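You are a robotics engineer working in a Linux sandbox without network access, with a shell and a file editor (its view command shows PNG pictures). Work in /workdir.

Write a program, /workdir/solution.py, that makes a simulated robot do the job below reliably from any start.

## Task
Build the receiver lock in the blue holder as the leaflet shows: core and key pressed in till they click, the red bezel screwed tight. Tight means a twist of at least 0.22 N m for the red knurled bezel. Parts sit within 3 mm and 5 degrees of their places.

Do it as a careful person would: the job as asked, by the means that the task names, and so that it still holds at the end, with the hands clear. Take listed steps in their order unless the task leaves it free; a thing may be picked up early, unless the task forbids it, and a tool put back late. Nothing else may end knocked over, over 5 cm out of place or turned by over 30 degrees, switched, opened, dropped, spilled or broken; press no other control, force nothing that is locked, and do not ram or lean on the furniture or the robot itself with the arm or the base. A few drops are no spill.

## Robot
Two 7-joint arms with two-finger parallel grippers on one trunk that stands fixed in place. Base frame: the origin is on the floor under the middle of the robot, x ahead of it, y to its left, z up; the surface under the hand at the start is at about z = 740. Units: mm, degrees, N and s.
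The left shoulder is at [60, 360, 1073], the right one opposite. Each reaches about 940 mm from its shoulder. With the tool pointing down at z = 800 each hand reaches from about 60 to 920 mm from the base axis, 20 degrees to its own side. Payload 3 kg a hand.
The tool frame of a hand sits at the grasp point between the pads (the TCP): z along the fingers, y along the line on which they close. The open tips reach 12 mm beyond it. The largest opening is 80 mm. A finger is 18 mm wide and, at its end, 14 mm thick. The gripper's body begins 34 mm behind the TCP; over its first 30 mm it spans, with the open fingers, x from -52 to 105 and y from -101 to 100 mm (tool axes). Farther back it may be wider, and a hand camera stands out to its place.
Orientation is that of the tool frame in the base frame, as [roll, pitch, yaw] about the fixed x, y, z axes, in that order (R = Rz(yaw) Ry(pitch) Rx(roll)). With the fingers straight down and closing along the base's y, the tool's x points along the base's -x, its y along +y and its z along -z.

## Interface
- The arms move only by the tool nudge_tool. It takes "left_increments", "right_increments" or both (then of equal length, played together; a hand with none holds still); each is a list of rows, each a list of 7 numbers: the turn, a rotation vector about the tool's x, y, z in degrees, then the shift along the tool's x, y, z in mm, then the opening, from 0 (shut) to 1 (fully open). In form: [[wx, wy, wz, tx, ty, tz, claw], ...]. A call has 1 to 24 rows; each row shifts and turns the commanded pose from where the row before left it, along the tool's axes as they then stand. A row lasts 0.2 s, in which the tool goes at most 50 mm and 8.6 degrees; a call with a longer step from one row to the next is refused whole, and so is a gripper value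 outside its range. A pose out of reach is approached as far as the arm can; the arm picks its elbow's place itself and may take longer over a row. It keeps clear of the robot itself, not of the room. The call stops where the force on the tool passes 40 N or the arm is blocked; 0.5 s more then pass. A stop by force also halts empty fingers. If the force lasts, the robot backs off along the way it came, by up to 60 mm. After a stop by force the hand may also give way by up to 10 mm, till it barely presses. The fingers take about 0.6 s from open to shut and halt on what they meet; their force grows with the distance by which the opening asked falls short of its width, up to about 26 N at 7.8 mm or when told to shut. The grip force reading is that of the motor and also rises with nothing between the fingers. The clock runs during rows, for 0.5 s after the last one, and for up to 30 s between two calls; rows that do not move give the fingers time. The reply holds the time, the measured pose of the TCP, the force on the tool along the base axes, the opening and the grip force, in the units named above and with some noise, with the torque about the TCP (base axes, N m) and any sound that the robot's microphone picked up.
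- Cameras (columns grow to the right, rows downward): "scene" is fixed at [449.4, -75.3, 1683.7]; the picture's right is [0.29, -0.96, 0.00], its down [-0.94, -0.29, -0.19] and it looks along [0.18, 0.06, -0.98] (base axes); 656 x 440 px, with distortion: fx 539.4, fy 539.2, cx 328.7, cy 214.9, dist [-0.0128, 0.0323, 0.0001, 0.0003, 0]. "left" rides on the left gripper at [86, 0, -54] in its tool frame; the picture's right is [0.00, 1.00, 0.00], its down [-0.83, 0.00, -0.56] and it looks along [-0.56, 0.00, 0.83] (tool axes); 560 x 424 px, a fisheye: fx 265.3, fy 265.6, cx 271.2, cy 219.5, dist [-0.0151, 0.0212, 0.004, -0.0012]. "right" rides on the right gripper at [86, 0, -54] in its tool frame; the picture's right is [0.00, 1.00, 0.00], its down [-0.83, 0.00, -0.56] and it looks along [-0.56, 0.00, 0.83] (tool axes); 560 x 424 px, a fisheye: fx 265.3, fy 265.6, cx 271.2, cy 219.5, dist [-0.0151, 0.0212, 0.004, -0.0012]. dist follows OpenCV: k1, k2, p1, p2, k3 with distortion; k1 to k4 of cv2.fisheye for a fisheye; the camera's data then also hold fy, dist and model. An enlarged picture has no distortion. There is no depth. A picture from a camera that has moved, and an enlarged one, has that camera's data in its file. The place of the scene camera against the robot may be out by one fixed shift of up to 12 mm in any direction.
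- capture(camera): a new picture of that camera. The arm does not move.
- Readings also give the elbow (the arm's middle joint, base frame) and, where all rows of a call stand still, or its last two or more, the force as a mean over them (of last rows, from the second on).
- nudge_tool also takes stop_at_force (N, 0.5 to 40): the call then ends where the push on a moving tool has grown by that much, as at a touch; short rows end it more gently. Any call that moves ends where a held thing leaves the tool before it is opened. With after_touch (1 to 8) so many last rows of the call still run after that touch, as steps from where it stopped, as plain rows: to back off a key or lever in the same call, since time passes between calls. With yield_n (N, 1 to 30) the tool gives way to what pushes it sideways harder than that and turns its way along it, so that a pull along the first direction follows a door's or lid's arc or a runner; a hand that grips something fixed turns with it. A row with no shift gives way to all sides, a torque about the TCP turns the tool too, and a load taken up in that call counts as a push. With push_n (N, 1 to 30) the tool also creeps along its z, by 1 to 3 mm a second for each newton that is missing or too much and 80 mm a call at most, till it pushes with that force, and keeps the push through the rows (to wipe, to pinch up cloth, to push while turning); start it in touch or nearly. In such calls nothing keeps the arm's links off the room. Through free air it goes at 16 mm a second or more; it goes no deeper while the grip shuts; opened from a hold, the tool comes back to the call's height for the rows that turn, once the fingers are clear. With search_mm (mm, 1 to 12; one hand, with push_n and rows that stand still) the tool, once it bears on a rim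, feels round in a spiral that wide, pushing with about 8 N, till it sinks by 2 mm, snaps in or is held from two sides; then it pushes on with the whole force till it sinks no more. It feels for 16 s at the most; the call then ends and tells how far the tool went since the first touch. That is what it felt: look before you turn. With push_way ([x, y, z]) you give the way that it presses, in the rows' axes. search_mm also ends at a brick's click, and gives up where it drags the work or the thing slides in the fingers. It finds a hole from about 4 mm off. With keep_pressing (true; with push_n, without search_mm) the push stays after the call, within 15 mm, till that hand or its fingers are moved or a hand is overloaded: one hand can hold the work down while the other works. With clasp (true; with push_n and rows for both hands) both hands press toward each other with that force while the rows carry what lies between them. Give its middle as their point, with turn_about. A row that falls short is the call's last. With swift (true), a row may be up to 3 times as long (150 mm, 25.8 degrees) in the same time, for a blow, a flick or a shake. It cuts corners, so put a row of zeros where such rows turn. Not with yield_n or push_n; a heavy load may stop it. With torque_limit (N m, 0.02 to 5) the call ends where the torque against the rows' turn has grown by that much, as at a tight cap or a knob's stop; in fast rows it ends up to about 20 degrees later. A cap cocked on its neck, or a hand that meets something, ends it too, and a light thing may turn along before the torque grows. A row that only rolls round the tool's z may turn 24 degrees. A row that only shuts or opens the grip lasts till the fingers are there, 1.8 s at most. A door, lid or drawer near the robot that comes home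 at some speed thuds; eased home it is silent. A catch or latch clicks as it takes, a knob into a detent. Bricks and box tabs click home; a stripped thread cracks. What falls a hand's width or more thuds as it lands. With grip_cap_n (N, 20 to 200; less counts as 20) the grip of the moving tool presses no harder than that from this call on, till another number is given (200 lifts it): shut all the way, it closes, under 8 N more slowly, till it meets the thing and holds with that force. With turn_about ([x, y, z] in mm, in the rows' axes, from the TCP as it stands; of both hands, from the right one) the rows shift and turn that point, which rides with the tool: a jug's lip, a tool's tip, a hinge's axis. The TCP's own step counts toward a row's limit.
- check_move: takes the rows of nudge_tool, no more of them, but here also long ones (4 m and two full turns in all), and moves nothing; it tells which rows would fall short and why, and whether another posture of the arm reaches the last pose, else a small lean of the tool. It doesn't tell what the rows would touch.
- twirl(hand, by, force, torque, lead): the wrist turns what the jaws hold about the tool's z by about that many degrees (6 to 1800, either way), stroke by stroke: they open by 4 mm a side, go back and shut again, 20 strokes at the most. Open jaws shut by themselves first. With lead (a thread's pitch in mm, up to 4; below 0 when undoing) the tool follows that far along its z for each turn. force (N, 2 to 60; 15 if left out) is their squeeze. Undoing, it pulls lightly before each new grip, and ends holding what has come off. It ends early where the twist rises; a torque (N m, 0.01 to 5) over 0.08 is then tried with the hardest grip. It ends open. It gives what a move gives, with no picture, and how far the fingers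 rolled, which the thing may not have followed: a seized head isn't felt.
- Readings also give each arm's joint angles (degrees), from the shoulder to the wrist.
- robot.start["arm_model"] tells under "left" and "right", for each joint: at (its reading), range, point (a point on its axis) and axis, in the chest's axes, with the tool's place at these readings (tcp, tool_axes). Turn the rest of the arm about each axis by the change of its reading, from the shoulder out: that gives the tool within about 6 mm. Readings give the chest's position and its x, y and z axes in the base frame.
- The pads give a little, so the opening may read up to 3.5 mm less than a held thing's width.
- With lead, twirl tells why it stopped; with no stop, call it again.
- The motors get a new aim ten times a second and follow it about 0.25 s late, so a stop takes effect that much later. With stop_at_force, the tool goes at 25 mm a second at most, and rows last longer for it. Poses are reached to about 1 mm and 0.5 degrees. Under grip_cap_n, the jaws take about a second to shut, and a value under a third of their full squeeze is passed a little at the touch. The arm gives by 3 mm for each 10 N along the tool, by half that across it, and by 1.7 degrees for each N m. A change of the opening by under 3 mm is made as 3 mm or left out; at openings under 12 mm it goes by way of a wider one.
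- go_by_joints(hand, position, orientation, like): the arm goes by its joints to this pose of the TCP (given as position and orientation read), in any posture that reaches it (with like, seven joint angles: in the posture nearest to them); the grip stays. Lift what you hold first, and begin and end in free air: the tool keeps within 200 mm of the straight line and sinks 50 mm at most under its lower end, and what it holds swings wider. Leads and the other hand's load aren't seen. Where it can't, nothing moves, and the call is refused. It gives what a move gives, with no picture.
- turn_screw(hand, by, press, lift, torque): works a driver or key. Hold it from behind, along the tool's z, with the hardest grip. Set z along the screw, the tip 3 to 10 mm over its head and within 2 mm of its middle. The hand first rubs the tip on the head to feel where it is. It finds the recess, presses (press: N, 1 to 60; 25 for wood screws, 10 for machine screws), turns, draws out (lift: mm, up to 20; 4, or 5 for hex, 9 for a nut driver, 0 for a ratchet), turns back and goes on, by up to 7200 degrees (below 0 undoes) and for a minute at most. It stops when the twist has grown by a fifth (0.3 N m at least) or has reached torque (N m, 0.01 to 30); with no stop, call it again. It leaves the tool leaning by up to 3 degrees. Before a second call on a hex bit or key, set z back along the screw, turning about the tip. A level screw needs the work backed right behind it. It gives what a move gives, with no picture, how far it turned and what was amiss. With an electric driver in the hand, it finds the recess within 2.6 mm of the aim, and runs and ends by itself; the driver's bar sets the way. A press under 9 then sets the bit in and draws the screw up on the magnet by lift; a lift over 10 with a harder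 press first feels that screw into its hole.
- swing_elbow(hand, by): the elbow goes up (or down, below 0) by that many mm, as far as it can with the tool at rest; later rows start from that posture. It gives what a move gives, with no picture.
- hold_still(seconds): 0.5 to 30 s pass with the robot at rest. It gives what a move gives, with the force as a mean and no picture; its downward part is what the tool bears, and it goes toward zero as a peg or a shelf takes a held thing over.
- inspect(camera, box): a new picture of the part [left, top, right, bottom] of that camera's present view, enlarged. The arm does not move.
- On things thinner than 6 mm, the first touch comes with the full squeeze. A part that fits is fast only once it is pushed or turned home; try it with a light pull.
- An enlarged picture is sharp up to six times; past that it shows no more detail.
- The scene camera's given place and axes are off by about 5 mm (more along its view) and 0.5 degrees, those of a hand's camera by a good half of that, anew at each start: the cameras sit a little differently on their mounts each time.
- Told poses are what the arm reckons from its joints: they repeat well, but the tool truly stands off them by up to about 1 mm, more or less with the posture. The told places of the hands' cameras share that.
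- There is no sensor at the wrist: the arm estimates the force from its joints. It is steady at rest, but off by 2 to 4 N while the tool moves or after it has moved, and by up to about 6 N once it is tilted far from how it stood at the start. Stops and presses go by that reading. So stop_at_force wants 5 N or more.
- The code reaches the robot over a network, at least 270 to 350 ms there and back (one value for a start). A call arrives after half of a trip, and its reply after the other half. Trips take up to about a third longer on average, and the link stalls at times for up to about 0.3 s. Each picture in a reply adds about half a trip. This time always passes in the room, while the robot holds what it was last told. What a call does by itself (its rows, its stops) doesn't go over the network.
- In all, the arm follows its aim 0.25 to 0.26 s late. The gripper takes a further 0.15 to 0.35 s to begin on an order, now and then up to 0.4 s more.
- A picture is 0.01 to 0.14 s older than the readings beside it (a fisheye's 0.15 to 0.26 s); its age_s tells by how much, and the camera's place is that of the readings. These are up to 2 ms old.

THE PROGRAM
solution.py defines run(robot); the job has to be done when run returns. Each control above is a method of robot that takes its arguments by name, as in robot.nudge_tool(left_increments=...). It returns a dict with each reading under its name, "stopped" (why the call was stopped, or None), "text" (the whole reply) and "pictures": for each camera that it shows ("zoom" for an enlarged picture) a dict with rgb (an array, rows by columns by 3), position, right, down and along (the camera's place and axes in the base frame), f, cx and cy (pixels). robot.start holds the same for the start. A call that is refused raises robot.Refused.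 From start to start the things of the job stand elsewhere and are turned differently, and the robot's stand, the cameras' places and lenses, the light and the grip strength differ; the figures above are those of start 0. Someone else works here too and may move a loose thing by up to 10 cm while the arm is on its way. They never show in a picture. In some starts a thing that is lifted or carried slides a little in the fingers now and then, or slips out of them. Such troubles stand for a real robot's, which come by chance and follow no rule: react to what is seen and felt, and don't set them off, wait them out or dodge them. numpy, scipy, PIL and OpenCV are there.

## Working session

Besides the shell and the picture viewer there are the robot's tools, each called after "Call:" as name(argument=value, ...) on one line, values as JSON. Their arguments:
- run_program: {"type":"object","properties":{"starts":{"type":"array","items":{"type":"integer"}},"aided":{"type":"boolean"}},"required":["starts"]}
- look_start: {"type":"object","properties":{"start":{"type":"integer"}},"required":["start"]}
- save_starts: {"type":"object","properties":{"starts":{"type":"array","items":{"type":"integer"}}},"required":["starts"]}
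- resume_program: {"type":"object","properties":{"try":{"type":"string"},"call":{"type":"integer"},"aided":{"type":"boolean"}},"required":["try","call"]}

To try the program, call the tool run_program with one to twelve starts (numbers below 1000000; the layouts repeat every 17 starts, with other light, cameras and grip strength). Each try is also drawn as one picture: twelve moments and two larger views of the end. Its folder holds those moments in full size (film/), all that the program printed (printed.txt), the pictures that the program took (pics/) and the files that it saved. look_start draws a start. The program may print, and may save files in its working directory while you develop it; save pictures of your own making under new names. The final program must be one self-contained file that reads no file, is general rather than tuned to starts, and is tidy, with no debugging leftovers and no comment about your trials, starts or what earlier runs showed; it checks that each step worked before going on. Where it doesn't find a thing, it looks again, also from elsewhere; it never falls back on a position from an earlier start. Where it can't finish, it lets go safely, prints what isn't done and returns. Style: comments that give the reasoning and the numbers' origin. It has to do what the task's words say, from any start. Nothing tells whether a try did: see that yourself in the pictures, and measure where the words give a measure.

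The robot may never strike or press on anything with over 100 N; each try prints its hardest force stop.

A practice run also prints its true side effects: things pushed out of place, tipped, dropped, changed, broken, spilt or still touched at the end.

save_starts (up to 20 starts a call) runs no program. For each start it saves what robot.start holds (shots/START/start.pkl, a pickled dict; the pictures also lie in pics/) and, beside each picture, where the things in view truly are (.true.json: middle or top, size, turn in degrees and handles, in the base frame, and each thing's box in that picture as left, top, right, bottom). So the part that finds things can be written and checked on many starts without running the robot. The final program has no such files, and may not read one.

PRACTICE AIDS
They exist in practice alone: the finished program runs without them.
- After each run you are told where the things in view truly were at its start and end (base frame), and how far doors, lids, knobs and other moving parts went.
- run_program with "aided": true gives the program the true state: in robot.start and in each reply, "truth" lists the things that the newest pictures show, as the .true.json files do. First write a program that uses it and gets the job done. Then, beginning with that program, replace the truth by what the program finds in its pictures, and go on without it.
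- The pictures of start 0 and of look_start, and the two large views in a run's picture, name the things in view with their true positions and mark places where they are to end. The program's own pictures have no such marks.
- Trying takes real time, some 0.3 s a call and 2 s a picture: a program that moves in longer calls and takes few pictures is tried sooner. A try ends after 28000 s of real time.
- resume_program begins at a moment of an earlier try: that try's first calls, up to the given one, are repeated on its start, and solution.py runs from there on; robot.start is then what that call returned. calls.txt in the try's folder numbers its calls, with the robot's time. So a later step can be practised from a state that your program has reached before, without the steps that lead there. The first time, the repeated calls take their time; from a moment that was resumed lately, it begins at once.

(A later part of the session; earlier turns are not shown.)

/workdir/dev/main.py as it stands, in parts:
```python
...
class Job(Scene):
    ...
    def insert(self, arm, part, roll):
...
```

```bash
cd /workdir && cat dev/p7_scene.py dev/p9_dev.py dev/rec.py dev/build.py
```

```text
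# ----------------------------------------------------------------------------
# Keeping track of where things are
# ----------------------------------------------------------------------------

# Where the right and the left camera look in a survey; each takes in a square of 480 mm.
STATIONS = [((690, -170), (700, 230)), ((520, -200), (520, 200)), ((760, -60), (740, 380))]
UNSEEN = (Shape([block(820, 1100, -300, 300, 0, 270)], spacing=6), shift(z=TABLE_Z))
LEVEL = (0.2, 0.2, 3)  # how far, in degrees, a thing that stands on the table may be out


def middle_of(thing):
    return apply(thing[1], thing[0].middle)


def gap_between(thing, other):
    return clearance(thing[1], thing[0].skin[::9], [other], limit=50)[0]


def slipped(fit):
    """The fitted pose as the arm would reckon it in the posture of the last view."""
    return shift(*fit.slips[-1]) @ fit.pose


class Scene:
    """The arms, and what their cameras have shown."""

    def __init__(self, robot):
        # Till the leaflet has been found, the far side of the table is kept clear of.
        self.world, readings = {"table": TABLE, "leaflet": UNSEEN}, dict(robot.start)
        self.arms = [Arm(robot, side, self.world, readings) for side in ("right", "left")]
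        self.arms[0].other, self.arms[1].other = self.arms[1], self.arms[0]
        self.built = {}  # for each part that was let go in the lock: its pose in the shell's frame
        self.examined = set()  # loose parts whose poses were seen from close by
        self.troubles = 0  # after each, things are looked at from somewhere else

    def things(self, *but):
        return [thing for name, thing in self.world.items() if name not in but]

    def bearing(self):
        return turn(Z, (0, 35, -35)[self.troubles % 3])[:3, 0]

    # -- the lock as far as it is built

    def home(self, part):
        """The part's pose in the finished lock."""
        if part.name == "shell":
            return self.world["holder"][1] @ SHELL_SEAT
        # Lugs and blade go by the notches as they stand, which have 3 degrees of play.
        guide = self.built.get({"core": "barrel", "key": "core"}.get(part.name), np.eye(4))
        return self.world["shell"][1] @ part.seat @ turn(Z, heading(guide[:3, 0]))

    def seat(self, part):
        """Where the part is to be let down."""
        if part.name == "pin":
            return self.world["holder"][1] @ SHELL_SEAT @ part.seat @ shift(z=PIN_STROKE)
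        return self.home(part)

    def put_in(self, part, pose):
        self.world[part.name] = (part.shape, pose)
        self.built[part.name] = inverse(self.world["shell"][1]) @ pose

    def put_lock(self, shell):
        for name, pose in self.built.items():
            self.world[name] = (self.world[name][0], shell @ pose)

    def put_holder(self, pose):
        if self.built:
            self.put_lock(pose @ inverse(self.world["holder"][1]) @ self.world["shell"][1])
        self.world["holder"] = (HOLDER, pose)

    def load(self, base, *but):
        """The shapes and poses of the parts that are built in, in the frame of the base."""
        return [(self.world[name][0], inverse(self.world[base][1]) @ self.world[name][1])
                for name in self.built if name not in ("plunger", *but)]

    def see_lock(self, views, but=None):
        """Measure where the holder is, and then the lock, which has play in it."""
        old, screens = self.world["holder"][1], [self.world[but]] if but else []
        fit = fit_shape(Group([(HOLDER, np.eye(4)), *self.load("holder", but)]), old, views, reach=5,
                        finest=0.4, trust=(LEVEL, 3), screens=screens)
        log("holder", fit.share, fit.length, fit.pose[:3, 3] - old[:3, 3], turn_of(fit.pose @ inverse(old)))
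        if fit.share < 0.28:
            shot(views[-1], [(HOLDER, fit.pose)], "moved")
            raise Moved("the holder isn't where it was")
        self.put_holder(slipped(fit))
        if self.load("holder", but):
            old = self.world["shell"][1]
            screens += [self.world[name] for name in ("holder", "pin") if name in self.world]
            fit = fit_shape(Group(self.load("shell", "pin", but)), old, views, reach=1.5,
                            trust=((0.4, 0.4, 2), 1), screens=screens)
            log("lock", fit.share, fit.pose[:3, 3] - old[:3, 3], turn_of(fit.pose @ inverse(old)))
            self.put_lock(slipped(fit))

    def review(self, arm, part):
        """Measure the pose of a part that was let go in the lock; None if it doesn't show there."""
        slant = 18 if part.name in ("pin", "plunger") else 42  # the plunger lies deep in the bore
        sight = math.tan(math.radians(slant)) * self.bearing() - Z
        middle = apply(self.seat(part) @ shift(z=-15 * (part.name == "pin")), part.shape.middle)
        arm.other.park()
        arm.face(middle, 130 + part.shape.radius, sight)
        view = arm.photograph(middle, max(45, part.shape.radius + 25))
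        self.see_lock([view], part.name)
        home, lean = self.home(part), 6 if part.name == "boot" else 1
        options = dict(trust=((lean, lean, 8), (0.6, 0.6, 3)), axes=home[:3, :3], slip=0.05,
                       screens=self.things("table", "leaflet", part.name))
        top = PIN_STROKE + 6 if part.name == "pin" else part.mouth + 2
        fits = [fit_shape(part.shape, home @ shift(z=z), [view], 2, **options)
                for z in np.arange(0, top, 2.5)]
        pose = max(fits, key=lambda fit: fit.share * min(fit.length, 30)).pose
        fit = best_fit(part.shape, [pose], [view], 1.5, **options)
        log("review", fit.share, fit.length, (inverse(home) @ fit.pose)[:3, 3], turn_of(inverse(home) @ fit.pose), [round(float(f.share), 2) for f in fits], truth(arm, part.name))
        shot(view, [(part.shape, fit.pose)] + options["screens"], "review", 1)
        return fit.pose if fit.share > 0.36 else None

    # -- loose things

    def survey(self, part):
        """Look over the table from high above, from more places till the part and holder show."""
        wide, tiles = [], []
        for stations in STATIONS:
            for arm, station in zip(self.arms, stations):
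                point = np.array([*station, TABLE_Z]) + 50 * (self.bearing() - X)
                arm.other.park()
                arm.face(point, 430, span=25)
                views = [arm.capture()] + [arm.photograph(point + (*offset, 0), 135)
                                           for offset in product((-105, 105), repeat=2)]
                for view in views:
                    view.grey = np.median([tile.rgb[::8, ::8] for tile in views[1:]], axis=(0, 1, 2))
                    view.screens += arm.outline()[3:]
                wide, tiles = wide + views[:1], tiles + views[1:]
            if self.find_fixtures(wide + tiles) and self.find_parts(tiles, part):
                return
        raise Moved(f"the holder or the {part.name} is nowhere to be seen")

    def find_fixtures(self, views):
        """Find leaflet, board and holder; returns whether the holder was found."""
        leaflet = find_fixture(LEAFLET, views)
        if leaflet.share > 0.18:
            self.world["leaflet"] = (LEAFLET, leaflet.pose)
        board = find_fixture(BOARD, views, [self.world["leaflet"]])
        if board.share > 0.3:
            self.world["board"] = (BOARD, board.pose)
        holder = find_fixture(HOLDER, views, [self.world["leaflet"]], self.load("holder"))
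        if holder.share > 0.3:
            self.put_holder(holder.pose)
        log("fixtures", *[(round(float(f.share), 2), f.pose[:2, 3].round().tolist(), round(heading(f.pose[:3, 0]))) for f in (leaflet, board, holder)])
        return holder.share > 0.3

    def find_parts(self, tiles, wanted):
        """Find the loose parts; returns whether the wanted one is accounted for."""
        carried = any(arm.held for arm in self.arms)
        loose = [part for part in PARTS if part.name not in self.built
                 and not (carried and part is wanted)]
        hints = {part: [self.world[part.name][1]] if part.name in self.world else [] for part in loose}
        if "board" in self.world:
            for part in loose:
                hints[part] += [self.world["board"][1] @ pose for pose in BOARD_PLACES.get(part.name, ())]
        finder = Finder(tiles, self.things("table", *(part.name for part in loose)))
        found = finder.find(hints)
        for part in loose:
            if part.name in found:
                self.world[part.name] = (part.shape, found[part.name])
                log("at", part.name, middle_of(self.world[part.name]), found[part.name][:3, 2])
        self.examined.clear()
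        return wanted not in loose or wanted.name in found

    def examine(self, part):
        """Find a loose part's pose from close by, from above and aslant, and that of its ground."""
        shape, pose = self.world[part.name]
        middle = apply(pose, shape.middle)
        arm = self.arms[int(middle[1] > 0)]
        arm.other.park()
        views = []
        for sight in (-Z, 0.75 * self.bearing() - Z):
            arm.face(middle, 150 + shape.radius, sight)
            views.append(arm.photograph(middle, shape.radius + 20))
        for name in {"board", "holder", "leaflet"} & set(self.world):
            if gap_between((shape, pose), self.world[name]) < 20:
                fit = fit_shape(*self.world[name], views, reach=5, finest=0.6, trust=((0.1, 0.1, 0.5), 3),
                                screens=[(shape, pose)])
                log("near", name, fit.share, fit.length, fit.pose[:3, 3] - self.world[name][1][:3, 3])
                if fit.share > 0.4 and fit.length > 40 and name != "holder":
                    self.world[name] = (self.world[name][0], fit.pose)
        poses = [pose] + [guess for view in views for guess in guess_poses(shape, view, middle, 12, 3)]
        fit = best_fit(shape, poses, views, screens=self.things("table", part.name))
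        log("examined", part.name, fit.share, apply(fit.pose, shape.middle), fit.pose[:3, 2], truth(arm, part.name))
        for view in views: shot(view, [(shape, fit.pose)] + self.things("table", part.name), "examine")
        if fit.share < 0.3:
            raise Moved(f"the {part.name} isn't where it was")
        if shape is BOOT and fit.pose[2, 2] < 0:  # its ends are alike
            fit.pose = fit.pose @ about(shape.middle, turn(X, 180))
        self.world[part.name] = (shape, fit.pose)
        self.examined.add(part.name)

    def see_held(self, arm, part, view=None):
        """Measure how the part sits in the fingers, where it may have slid or swung."""
        old = arm.held[1]
        shape = GRIPPED_BOOT if part.shape is BOOT else part.shape
        view = view or arm.photograph(apply(arm.pose @ old, shape.middle), shape.radius + 12)
        if not shape.period or part.shape is BOOT:  # round parts are kept square to the pads
            old = old @ turn(Z, heading(old[1, :3]) - 90)

        def fit_from(pose):
            return fit_shape(shape, view.tool @ pose, [view], reach=2.5, slip=0.05,
                             trust=((1.5, 6, 6), (1.5, 0.3, 2)), axes=view.tool[:3, :3])

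        fit = fit_from(old)
        slid = max((fit_from(shift(x, 0, z) @ turn(Y, swing) @ old) for x, z, swing in
                    [(0, z, 0) for z in (-4, 4, 8, 12, 16)] + [(x, 0, 0) for x in (-8, -4, 4, 8)]
                    + [(0, 0, swing) for swing in (-36, -24, -12, 12, 24, 36)]),
                   key=lambda fit: fit.score)
        log("held", fit.share, slid.share, apply(inverse(view.tool) @ fit.pose, shape.middle) - apply(old, shape.middle), turn_of(inverse(view.tool) @ fit.pose @ inverse(old)), arm.opening, arm.readings[arm.side + "_grip_force"])
        if slid.share > fit.share + 0.05:
            fit = slid
            log("SLID", apply(inverse(view.tool) @ fit.pose, shape.middle) - apply(old, shape.middle), turn_of(inverse(view.tool) @ fit.pose @ inverse(old)))
        shot(view, [(shape, fit.pose)], "held")
        if not arm.is_gripping or fit.share < 0.25:
            raise Trouble(f"the {part.name} doesn't show in the fingers")
        arm.held = (part.shape, inverse(view.tool) @ fit.pose)
import time as _time, pickle as _pickle
_T0=_time.time(); _N=[0]
def log(*a):
    print(f"[{_time.time()-_T0:4.0f}]",*[round(float(x),2) if isinstance(x,float) else x for x in a])
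def shot(view,items,tag,only=99):
    im=(255*(view.rgb[...,::-1]/255.)**0.7).astype(np.uint8)
    for n,(sh,pose) in enumerate(items[:only]):
        P,T=view.edges_of(sh,pose,[i for i in items if i[0] is not sh])
        for u in view.project(apply(pose,P)): cv2.circle(im,(int(u[0]*16),int(u[1]*16)),10,(0,255,0) if n==0 else (255,160,0),-1,cv2.LINE_AA,4)
    _N[0]+=1; cv2.imwrite(f"s{_N[0]:03d}_{tag}.jpg",im); print(f"    s{_N[0]:03d}_{tag} c{CALLS[0]}")
CALLS=[0]
def truth(arm,name,fresh=False):
    if 'truth' not in arm.readings: return ''
    T=arm.call('capture',camera='scene')['truth'] if fresh else arm.readings['truth']
    return [(t['centre'],t['tilt'],t['yaw']) for t in T if t['name'].endswith(name)]
def checkpoint(job,name):
    _pickle.dump(({k:v[1] for k,v in job.world.items()},job.built,job.fast,job.examined,job.arms.index(job.builder),[(a.mount,a.claw,a.held and a.held[1]) for a in job.arms]),open(name+'.pkl','wb')); log('SAVED',name,'calls',CALLS[0])
import pickle,os,copy,time
class Rec:
    """records every call and reply (without pixels) for offline work"""
    def __init__(s,robot):
        s._r=robot; s.n=0; s.start=robot.start; s.Refused=robot.Refused; s._f=open('log.pkl','wb'); s._put('start',{},robot.start); s.t0=time.time()
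    def _put(s,n,k,o):
        import cv2
        if isinstance(o,dict):
            o=dict(o); o['pictures']={c:{**p,'rgb':cv2.imencode('.jpg',p['rgb'],[1,97,cv2.IMWRITE_JPEG_SAMPLING_FACTOR,cv2.IMWRITE_JPEG_SAMPLING_FACTOR_444])[1]} for c,p in o.get('pictures',{}).items()}
        pickle.dump((n,k,o),s._f); s._f.flush()
    def __getattr__(s,n):
        f=getattr(s._r,n)
        def g(**k):
            s.n+=1
            import main; main.CALLS[0]=s.n
            try: o=f(**k)
            except s.Refused as e: s._put(n,k,str(e)); raise
            s._put(n,k,o); return o
        return g
def load(d):
    import cv2
    out=[];f=open(os.path.join(d,'log.pkl'),'rb')
    while True:
        try: n,k,o=pickle.load(f)
        except EOFError: return out
        if isinstance(o,dict):
            for p in o['pictures'].values(): p['rgb']=cv2.imdecode(p['rgb'],1)
        out.append((n,k,o))
def quiet():
    import sys,numpy as np
    np.set_printoptions(precision=2,suppress=True,linewidth=160)
    sys.stdout=open('out.txt','w',buffering=1)
"""joins the pieces into dev/main.py"""
import glob
parts=[open(f).read().strip('\n') for f in sorted(glob.glob('/workdir/dev/p[0-9]*_*.py'))]
open('/workdir/dev/main.py','w').write('\n\n\n'.join(parts)+'\n')
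```

```bash
cd /workdir && cat dev/p8_job.py
```

```text
# ----------------------------------------------------------------------------
# The job
# ----------------------------------------------------------------------------


class Job(Scene):
    """Builds the lock, part by part."""

    def __init__(self, robot):
        super().__init__(robot)
        self.builder = self.arms[0]  # the arm that last worked on the lock
        self.fast = set()  # the parts that have clicked or were screwed tight

    # -- taking

    def seatings(self, arm, part, grips):
        """For each grip: the cost of building the part in by it, and the best turn of the seat."""
        period = part.shape.period
        rolls = np.array([[turn(Z, roll - (0 if period else heading(grip.pose[:3, 1])))
                           for roll in range(0, 360, period or 15)] for grip in grips])
        tools = (self.seat(part) @ rolls @ np.array([grip.pose for grip in grips])[:, None])
        # Grips that differ only by a turn about a round part's axis give the same tool poses.
        tools, back = np.unique(tools.reshape(-1, 4, 4).round(4) + 0.0, axis=0, return_inverse=True)
        steep = np.flatnonzero(tools[:, 2, 2] < -0.75)
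        costs = np.full(len(tools), np.inf)
        if len(steep):
            low, high = (shift(z=z) @ tools[steep] for z in (part.drop, part.mouth + 45))
            joints, strain = arm.strain(np.vstack([low, high]))
            gap = room(low, grips[0].width + 6, self.things(part.name), limit=1)
            costs[steep] = strain.reshape(2, -1).max(axis=0) + np.where(gap > 0.2, 0, np.inf) \
                + 8 * (1 + low[:, 2, 2]) + np.abs(joints[:len(low), 6] - arm.joints[6]) / 400
        costs = costs[back.ravel()].reshape(len(grips), -1)
        return costs.min(axis=1), rolls[np.arange(len(grips)), costs.argmin(axis=1)]

    def seatable(self, arm, part, pose):
        """The grips by which this arm could build the part in."""
        grips = building_grips(part, pose)
        return [Grip(grip.pose, grip.width, grip.cost + cost)
                for grip, cost in zip(grips, self.seatings(arm, part, grips)[0]) if cost < np.inf]

    def choose(self, part):
        """An arm and a grip: to build the part in, else to hand it over, else to lay it nearer."""
        pose, things = self.world[part.name][1], self.things(part.name)

        def best(options):
            options = [(grip.cost, k, arm, grip) for k, (arm, grip) in enumerate(options) if grip]
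            return min(options)[2:] if options else None

        def first(arm, grips, wanted=lambda grip: True):
            return arm, next(filter(wanted, with_room(part, pose, grips, things)), None)

        final = {arm: self.seatable(arm, part, pose) for arm in self.arms}
        choice = best(first(arm, reachable(arm, pose, [
            grip for grip in final[arm] if (pose @ grip.pose)[2, 2] < -0.7])) for arm in self.arms)
        if choice and choice[1].cost < 6:
            return choice
        grips = lifting_grips(part, pose)
        grips = {arm: reachable(arm, pose, grips) for arm in self.arms}
        if abs(part.hold[2][0]) > 45 or pose[2, 2] < 0.8:
            choice = best(first(arm, grips[arm], lambda grip, arm=arm: beside(
                final[arm.other], grip.pose, grip.width)) for arm in self.arms
                if final[arm.other]) or choice
        choice = choice or best(first(arm, grips[arm]) for arm in self.arms)
        if not choice:
            raise Trouble(f"there is no way to take the {part.name}")
        return choice

    def close_in(self, arm, part, grip):
        """Come along the fingers' axis to the grip, looking twice on the way, and close."""
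        shape, pose = self.world[part.name]
        arm.set_opening(max(grip.opening, min(grip.opening + 20, 45)))
        views = []
        for back, go in ((70, arm.travel), (30, arm.move)):
            go(pose @ grip.pose @ shift(z=-back))
            views.append(arm.photograph(apply(pose, shape.middle), shape.radius + 8))
            fit = fit_shape(shape, pose, views, reach=3, trust=(3, 3), slip=0.2,
                            screens=self.things("table", part.name))
            log("aim", fit.share, apply(fit.pose, shape.middle) - apply(pose, shape.middle), turn_of(fit.pose @ inverse(pose)))
            shot(views[-1], [(shape, fit.pose)], "aim")
            if fit.share < 0.3:
                self.examined.discard(part.name)
                raise Trouble(f"the {part.name} isn't as it was")
            pose = slipped(fit)
            self.world[part.name] = (shape, pose)
            if back == 70:
                arm.set_opening(grip.opening)
        self.examined.discard(part.name)
        goal = pose @ grip.pose
        arm.sneak(goal, -goal[:3, 2], 22, 13, 6, 2.5, 0)
        log("at grip", (inverse(goal) @ arm.pose)[:3, 3], arm.force)
        held = inverse(arm.pose) @ pose
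        arm.set_opening(BOOT_GRIP if shape is BOOT else 0)
        log("closed", arm.opening, arm.readings[arm.side + "_grip_force"], arm.force)
        if not (arm.is_gripping and grip.width - 4 < arm.opening < grip.width + 1.5):
            arm.set_opening(grip.opening)
            raise Trouble(f"the fingers didn't close on the {part.name}")
        held[1, 3] -= apply(held, grip.pose[2, 3] * Z)[1]  # closing has brought it to the middle
        arm.held = (shape, held)
        del self.world[part.name]

    def pick_up(self, part):
        for other in PARTS:  # the fingers may have to pass close by the neighbours
            if other.name in set(self.world) - set(self.built) - self.examined \
                    and gap_between(self.world[part.name], self.world[other.name]) < 22:
                self.examine(other)
        arm, grip = self.choose(part)
        log("pick", part.name, arm.side, grip.cost, grip.opening, grip.pose[:3, 3], grip.pose[:3, 2])
        arm.other.park()
        pose = self.world[part.name][1]
        self.close_in(arm, part, grip)
        up = pose[:3, 2] if pose[2, 2] > 0.99 else Z  # the key has to be drawn along its slot
        if arm.feel_along(30 * up, 15, stride=5):
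            self.world[part.name] = (part.shape, arm.pose @ arm.held[1])
            arm.let_go()
            raise Trouble(f"the {part.name} is caught")
        self.see_held(arm, part)

    def hand_over(self, giver, part):
        """Pass the part to the other hand; False if there is no way to."""
        taker, held = giver.other, giver.held[1]
        grips = beside(self.seatable(taker, part, giver.pose @ held), inverse(held), giver.opening + 1)
        plan = grips and meeting(giver, taker, grips, self.things())
        if not plan:
            return False
        log("meet", plan[0][:3, 3], plan[0][:3, 2], plan[1].cost, (plan[0] @ held @ plan[1].pose)[:3, 2])
        giver.travel(plan[0])
        self.see_held(giver, part)
        if difference(part.shape, held, giver.held[1]) > 3:
            raise Trouble(f"the {part.name} has slid")
        # A round part's own frame is set anew at each look; the grip goes by the one before.
        pose = giver.pose @ giver.held[1] @ turn(Z, 0 if part.shape.period else
                                                 heading((inverse(giver.held[1]) @ held)[:3, 0]))
        self.world[part.name] = (part.shape, pose)
        try:
            self.close_in(taker, part, plan[1])
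        finally:
            self.world.pop(part.name, None)
        giver.let_go()
        giver.park()
        self.see_held(taker, part)
        return True

    def set_down(self, arm, part):
        """Put the part on the table where both hands reach it, upright if it nearly is."""
        shape, held = arm.held
        pose = arm.pose @ held
        lean = angle_between(pose[:3, 2], Z)
        stance = min(part.stances, key=lambda s: abs(s - lean))
        pose = turn(unit(np.cross(Z, pose[:3, 2])), stance - lean) @ pose
        pose[:3, 3] = -pose[:3, :3] @ shape.middle
        pose[2, 3] += TABLE_Z - apply(pose, shape.skin)[:, 2].min()
        things = self.things("table")
        spots = np.array([shift(x, y) for x in range(440, 620, 30) for y in range(-120, 121, 30)])
        free = clearance(spots, apply(pose, shape.skin[::8]), things, limit=45)
        spot = spots[np.argmax(free - np.hypot(spots[:, 0, 3] - 540, spots[:, 1, 3]) / 20)]
        tools = np.array([spot @ turn(Z, yaw) @ pose @ inverse(held) for yaw in range(0, 360, 20)])
        joints, strain = arm.strain(tools)
        strain += np.abs(joints - arm.joints).max(axis=1) / 150
        strain[room(tools, arm.opening + 8, things) < 5] = np.inf
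        tool = tools[strain.argmin()]
        log("set down", part.name, tool[:3, 3], tool[:3, 2], stance)
        arm.other.park()
        arm.travel(shift(z=20) @ tool)
        arm.feel(shift(z=4) @ tool, 8, stride=3)
        arm.feel_along(-5 * Z, 6, stride=0.7)
        self.world[part.name] = (shape, arm.pose @ held)
        arm.let_go()

    def pass_on(self, arm, part):
        """Bring the held part one step nearer to being built in."""
        self.see_held(arm, part)
        grip = Grip(inverse(arm.held[1]), arm.opening)
        cost, roll = self.seatings(arm, part, [grip])
        lean = angle_between(-grip.pose[:3, 2], Z)
        log("seating", cost[0], lean)
        if cost[0] < np.inf and min(abs(lean - wanted) for wanted in part.hold[2]) < 9:
            self.insert(arm, part, roll[0])
        elif not self.hand_over(arm, part):
            self.set_down(arm, part)

    # -- building in

    def line_up(self, arm, part, roll):
        """Bring the part over its seat, measuring both in the same pictures.

        Returns the pose of the tool at which the part would be in its seat.
        """
        seated = self.seat(part) @ roll @ inverse(arm.held[1])
        arm.travel(shift(z=part.mouth + 45) @ seated)
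        views = []
        for radius in (75, part.shape.radius + 20):
            if views:
                arm.sneak(shift(z=part.mouth) @ seated, Z, 20, 14, 9)
            mouth = apply(shift(z=part.mouth) @ self.seat(part), part.shape.middle * (part.name == "pin"))
            views.append(arm.photograph((middle_of(arm.outline()[3]) + mouth) / 2, radius))
            old = arm.held[1]
            self.see_held(arm, part, views[-1])
            if difference(part.shape, old, arm.held[1]) > 3:
                raise Trouble(f"the {part.name} has slid")
            views[-1].screens.append((part.shape, views[-1].tool @ arm.held[1]))
            self.see_lock(views)
            shot(views[-1], [self.world[n] for n in ("holder", *self.built)], "target")
            seated = self.seat(part) @ roll @ inverse(arm.held[1])
        arm.sneak(shift(z=part.mouth) @ seated, Z, 6, 3.5, 2)
        log("lined up", apply(arm.pose @ arm.held[1], 0 * Z) - self.seat(part)[:3, 3] - part.mouth * Z, turn_of(arm.pose @ inverse(seated)), arm.force)
        return seated

    def insert(self, arm, part, roll):
        arm.other.park()
        self.builder = arm
        seated = self.line_up(arm, part, roll)

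        def height():
            return arm.pose[2, 3] - seated[2, 3]

        # The part goes down to its seat, or till the fingers are about to touch the lock.
        heights = np.arange(0, part.mouth, 0.5)
        gaps = room([shift(z=z) @ seated for z in heights], arm.opening + 1, self.things(), limit=1)
        free = heights[gaps < 1].max(initial=-0.5) + 0.5
        stop = max(free, {"boot": 14, "bezel": 5, "core": 4, "key": 4}.get(part.name, 2))
        for stride in (1.5, 0.7):  # the second go makes sure that a touch was one
            if not arm.feel_along((stop - height()) * Z, 7, stride):
                break
        log("lowered", stop, arm.pose[:3, 3] - seated[:3, 3], arm.force)
        if height() > stop + 2:
            arm.feel_along((part.mouth + 25 - height()) * Z, 20, stride=4)
            raise Trouble(f"the {part.name} didn't go in")
        if part.name in ("shell", "pin", "bezel"):
            arm.feel_along(-4 * Z, 6, stride=0.6)
            log("down", arm.pose[:3, 3] - seated[:3, 3], arm.force)
        if part.name in ("core", "key"):
            self.press(arm, part)
            log("pressed", arm.pose[:3, 3] - seated[:3, 3], arm.force)
        arm.relax()
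        self.put_in(part, self.seat(part))
        arm.let_go()

    def press(self, arm, part):
        """Press down by 5 N more at a time till it clicks; that takes up to about 25 N."""
        clicks = arm.clicks
        for _ in range(14):
            stopped = arm.feel_along(-1.5 * Z, 30, stride=0.75)
            log("press", arm.pose[2, 3], arm.force)
            if arm.clicks > clicks:
                self.fast.add(part.name)
            if stopped or arm.clicks > clicks or arm.force[2] > 31:
                break

    def stand_over(self, arm, poses, opening):
        """Bring the empty hand 35 mm over the easiest of these poses that have room; returns it."""
        poses = np.array(poses)
        joints, strain = arm.strain(poses)
        costs = strain + np.abs(joints - arm.joints).max(axis=1) / 200
        costs[room(poses, opening, self.things(), limit=1) < 0.5] = np.inf
        if costs.min() == np.inf:
            raise Trouble(f"the {arm.side} hand can't get to the lock")
        arm.other.park()
        arm.set_opening(opening)
        arm.travel(shift(z=35) @ poses[costs.argmin()])
        return poses[costs.argmin()]

    def push_pin(self, arm, distance):
        """Slide the pin along the rests with the shut fingers till its shoulder meets the shell.

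        The holder would slide at about 15 N, so the push ends at 7 N.
        """
        holder = self.world["holder"][1]
        end = apply(inverse(holder) @ self.world["pin"][1], PIN.high * Z)[0]
        # The fingertips stay 3 mm over the rail; their sides start 5 mm behind the pin's head.
        start = self.stand_over(arm, [holder @ shift(end + side + 5, 0, 34) @ turn(Z, yaw) @ DOWN
                                      for yaw, side in ((0, 8.6), (180, 8.6))], 0)
        way = -holder[:3, 0]
        arm.sneak(start, Z, 12, 4, 0)
        arm.feel(shift(*(max(distance, 1) * way)) @ start, 8)
        arm.feel(shift(*((distance + 9) * way)) @ start, 7, stride=0.5)
        log("pushed", distance, (arm.pose - start)[:3, 3] @ way, arm.force)
        arm.move(shift(*(-5 * way)) @ arm.pose)
        arm.withdraw(60)
        arm.set_opening(FULL_OPENING)

    def tighten(self, arm, part):
        """Screw the bezel down its thread, which has a pitch of 2 mm, till it is tight."""
        axis = self.home(part)
        height = (inverse(axis) @ self.world["bezel"][1])[2, 3] + part.hold[0]
        start = self.stand_over(arm, [axis @ grip_pose(height, part.hold[1], roll, 0)
                                      for roll in range(0, 360, 20)], 46)
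        arm.sneak(start, Z, 20)
        view = arm.photograph(axis[:3, 3], 45)
        self.see_lock([view])
        start = self.home(part) @ inverse(axis) @ start
        arm.sneak(start, Z, 13, 8, 3.5, 0)
        for _ in range(3):
            reply = arm.call("twirl", hand=arm.side, by=900, force=20, torque=BEZEL_TORQUE, lead=2)
            log("twirl", reply["fingers rolled"], reply["strokes"], arm.pose[:3, 3] - start[:3, 3], arm.force, arm.opening)
            if reply["stopped"]:
                break
        if "torque asked" in (reply["stopped"] or ""):
            self.fast.add(part.name)
        arm.let_go()

    def check(self, part):
        """Whether the part that was let go in the lock is home; if not, do what it needs."""
        arm = self.builder
        pose = self.review(arm, part)
        if pose is None:
            raise Trouble(f"the {part.name} doesn't show in the lock")
        self.put_in(part, pose)
        height = (inverse(self.home(part)) @ pose)[2, 3]
        if height < 1.3 and (part.name in self.fast or part.name not in ("core", "bezel", "key")):
            self.put_in(part, pose if part.name == "shell" else self.world["shell"][1] @ part.seat
                        @ turn(Z, heading(self.built[part.name][:3, 0]) if part.shape.period else 0))
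            return True
        if part.name == "pin":
            self.push_pin(arm, height)
        elif part.name == "bezel" and height < 5.5:
            self.tighten(arm, part)
        else:  # it is taken out and put in anew
            del self.built[part.name]
            self.examined.add(part.name)
            raise Trouble(f"the {part.name} stands {height:.1f} mm too high")
        return False

    # -- the whole

    def recover(self):
        """Get clear after a trouble, and note what has left the fingers."""
        self.troubles += 1
        for arm in sorted(self.arms, key=lambda arm: bool(arm.held)):
            if arm.held and not arm.is_gripping:
                arm.held = None
            if arm.room(arm.pose)[0] < 12:
                arm.feel(arm.pose @ shift(z=-40), 20, stride=5)

    def build(self, part):
        """Take the steps that the part's state calls for till it is built in, or give up."""
        limit, stale = self.troubles + 10, "holder" not in self.world
        for _ in range(60):
            carrier = next((arm for arm in self.arms if arm.held), None)
            try:
                for arm in self.arms:
                    if arm.mount is MOUNT:
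                        arm.calibrate()
                if stale or not (carrier or part.name in self.world):
                    self.survey(part)
                    stale = False
                elif carrier:
                    self.pass_on(carrier, part)
                elif part.name in self.built:
                    if self.check(part):
                        return True
                elif part.name in self.examined:
                    self.pick_up(part)
                else:
                    self.examine(part)
            except Trouble as trouble:
                print(f"{part.name}: {trouble}")
                log("TROUBLE", truth(self.arms[0], part.name, True))
                stale = stale or isinstance(trouble, Moved)
                with suppress(Trouble):
                    self.recover()
                if self.troubles >= limit:
                    break
        return False

    def clear_hands(self, part):
        for arm in self.arms:
            with suppress(Trouble):
                if arm.held:
                    self.set_down(arm, part)
            with suppress(Trouble):
                arm.park()


def run(robot):
    job = Job(robot)
    for k, part in enumerate(PARTS):
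        log("=====", part.name, job.arms[0].readings["time_s"]); checkpoint(job, part.name)
        if not job.build(part):
            print("Not built in:", ", ".join(left.name for left in PARTS[k:]))
            break
    else:
        print("The lock is built.")
    job.clear_hands(part)
```

```bash
cd /workdir && python3 dev/build.py && python3 -c "
import sys; sys.path.insert(0,'dev'); import main; print('ok')"
```

```text
ok
```

Call:
run_program(starts=[0,4,6,9], aided=true)

```text
start 0: the program ran to its end; ended at 318 s after 187 calls; force stops 0; side effects: none; picture: runs/020_start0/film.png
truly, at the start (base frame, mm): blue lock holder middle [632.0, -125.0, 756.0], turned -170.0 degrees; chrome lock shell middle [692.0, 272.0, 779.0], turned -14.0 degrees; long steel pin middle [725.0, 163.0, 765.0], turned -5.0 degrees; dark plunger middle [779.0, 163.0, 750.0], turned -93.0 degrees; brass barrel middle [635.0, 104.0, 762.0], turned -9.0 degrees; rubber boot middle [603.0, 270.0, 762.0], turned -8.0 degrees; black faced core middle [609.0, 67.0, 758.0], turned -22.0 degrees; red knurled bezel middle [582.0, 164.0, 756.0], turned -95.0 degrees; orange key middle [577.0, 94.0, 775.0], turned -95.0 degrees; receiver parts board middle [647.0, 163.0, 752.0], turned -95.0 degrees
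truly, at the end (base frame, mm): blue lock holder middle [632.0, -125.0, 756.0], turned -170.0 degrees; chrome lock shell middle [530.0, -29.0, 770.0], turned 50.0 degrees; long steel pin middle [725.0, 163.0, 765.0], turned -3.0 degrees; dark plunger middle [779.0, 163.0, 750.0], turned -93.0 degrees; brass barrel middle [635.0, 104.0, 762.0], turned -9.0 degrees; rubber boot middle [603.0, 270.0, 762.0], turned -8.0 degrees; black faced core middle [609.0, 67.0, 758.0], turned -22.0 degrees; red knurled bezel middle [582.0, 164.0, 756.0], turned -95.0 degrees; orange key middle [577.0, 94.0, 775.0], turned -95.0 degrees; green t-shirt middle [613.0, -647.0, 781.0], its own corners (two of the hem, then the upper outer ends) [[744.0, -648.0, 743.0], [597.0, -671.0, 742.0], [710.0, -542.0, 741.0], [698.0, -713.0, 741.0]], the middle of its top edge [483.0, -621.0, 748.0], 13% lying open

start 4: the program ran to its end; ended at 862 s after 456 calls; force stops 0; side effects: none; picture: runs/020_start4/film.png
truly, at the start (base frame, mm): blue lock holder middle [638.0, -205.0, 756.0], turned 18.0 degrees; chrome lock shell middle [704.0, 1.0, 779.0], turned 153.0 degrees; long steel pin middle [720.0, 109.0, 765.0], turned -5.0 degrees; dark plunger middle [763.0, 200.0, 759.0], turned -24.0 degrees; brass barrel middle [717.0, 246.0, 750.0], turned 162.0 degrees; rubber boot middle [603.0, 214.0, 762.0], turned -159.0 degrees; black faced core middle [650.0, 212.0, 758.0], turned -151.0 degrees; red knurled bezel middle [631.0, 92.0, 756.0], turned 123.0 degrees; orange key middle [569.0, 48.0, 775.0], turned -98.0 degrees; receiver parts board middle [642.0, 113.0, 752.0], turned -98.0 degrees; receiver lock leaflet middle [913.0, -105.0, 873.0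], turned -92.0 degrees
truly, at the end (base frame, mm): blue lock holder middle [638.0, -205.0, 756.0], turned 18.0 degrees; chrome lock shell middle [584.0, -222.0, 790.0], turned -162.0 degrees; long steel pin middle [634.0, -206.0, 771.0], turned 107.0 degrees; brass barrel middle [584.0, -222.0, 807.0], turned 17.0 degrees; rubber boot middle [584.0, -222.0, 797.0], turned 176.0 degrees; black faced core middle [584.0, -222.0, 814.0], turned -166.0 degrees; red knurled bezel middle [584.0, -222.0, 817.0], turned 80.0 degrees; orange key middle [585.0, -222.0, 833.0], turned -163.0 degrees; green t-shirt middle [613.0, -697.0, 781.0], its own corners (two of the hem, then the upper outer ends) [[744.0, -698.0, 743.0], [597.0, -721.0, 742.0], [710.0, -592.0, 741.0], [698.0, -763.0, 741.0]], the middle of its top edge [483.0, -671.0, 748.0], 13% lying open

start 6: the program ran to its end; ended at 655 s after 371 calls; force stops 0; side effects: none; picture: runs/020_start6/film.png
truly, at the start (base frame, mm): blue lock holder middle [622.0, -81.0, 756.0], turned -17.0 degrees; chrome lock shell middle [580.0, 210.0, 779.0], turned 101.0 degrees; long steel pin middle [743.0, 212.0, 765.0], turned 2.0 degrees; dark plunger middle [619.0, 305.0, 759.0], turned 130.0 degrees; brass barrel middle [757.0, 98.0, 762.0], turned 18.0 degrees; rubber boot middle [691.0, 72.0, 758.0], turned -104.0 degrees; black faced core middle [727.0, 353.0, 748.0], turned 68.0 degrees; red knurled bezel middle [635.0, 129.0, 756.0], turned 10.0 degrees; orange key middle [601.0, 130.0, 775.0], turned -90.0 degrees; receiver parts board middle [665.0, 205.0, 752.0], turned -90.0 degrees
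truly, at the end (base frame, mm): blue lock holder middle [622.0, -81.0, 756.0], turned -17.0 degrees; chrome lock shell middle [567.0, -64.0, 790.0], turned 163.0 degrees; long steel pin middle [617.0, -80.0, 771.0], turned -109.0 degrees; dark plunger middle [567.0, -64.0, 784.0], turned 88.0 degrees; brass barrel middle [567.0, -64.0, 807.0], turned -18.0 degrees; rubber boot middle [691.0, 72.0, 758.0], turned -104.0 degrees; black faced core middle [475.0, 0.0, 748.0], turned -31.0 degrees; red knurled bezel middle [635.0, 129.0, 756.0], turned 10.0 degrees; orange key middle [601.0, 130.0, 775.0], turned -90.0 degrees; green t-shirt middle [613.0, -597.0, 781.0], its own corners (two of the hem, then the upper outer ends) [[744.0, -598.0, 743.0], [597.0, -621.0, 742.0], [709.0, -492.0, 741.0], [698.0, -664.0, 741.0]], the middle of its top edge [482.0, -571.0, 748.0], 13% lying open

start 9: the program ran to its end; ended at 236 s after 135 calls; force stops 0; side effects: none; picture: runs/020_start9/film.png
truly, at the start (base frame, mm): blue lock holder middle [658.0, -65.0, 756.0], turned 16.0 degrees; chrome lock shell middle [665.0, 353.0, 779.0], turned 61.0 degrees; long steel pin middle [743.0, 262.0, 765.0], turned 1.0 degrees; dark plunger middle [773.0, 152.0, 759.0], turned 84.0 degrees; brass barrel middle [557.0, 209.0, 762.0], turned -88.0 degrees; rubber boot middle [713.0, 144.0, 762.0], turned 173.0 degrees; black faced core middle [636.0, 251.0, 758.0], turned 62.0 degrees; red knurled bezel middle [591.0, 124.0, 753.0], turned 162.0 degrees; orange key middle [601.0, 180.0, 775.0], turned -90.0 degrees; receiver parts board middle [665.0, 255.0, 752.0], turned -90.0 degrees
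truly, at the end (base frame, mm): blue lock holder middle [658.0, -65.0, 756.0], turned 16.0 degrees; chrome lock shell middle [603.0, -81.0, 790.0], turned 16.0 degrees; long steel pin middle [684.0, -58.0, 771.0], turned -74.0 degrees; dark plunger middle [773.0, 152.0, 759.0], turned 84.0 degrees; brass barrel middle [557.0, 209.0, 762.0], turned -87.0 degrees; rubber boot middle [713.0, 144.0, 762.0], turned 173.0 degrees; black faced core middle [636.0, 251.0, 758.0], turned 62.0 degrees; red knurled bezel middle [591.0, 124.0, 753.0], turned 163.0 degrees; orange key middle [601.0, 180.0, 775.0], turned -90.0 degrees; green t-shirt middle [613.0, -547.0, 781.0], its own corners (two of the hem, then the upper outer ends) [[744.0, -548.0, 743.0], [597.0, -571.0, 742.0], [709.0, -442.0, 741.0], [698.0, -614.0, 741.0]], the middle of its top edge [482.0, -521.0, 748.0], 13% lying open; receiver parts board middle [665.0, 255.0, 752.0], turned -90.0 degrees
```

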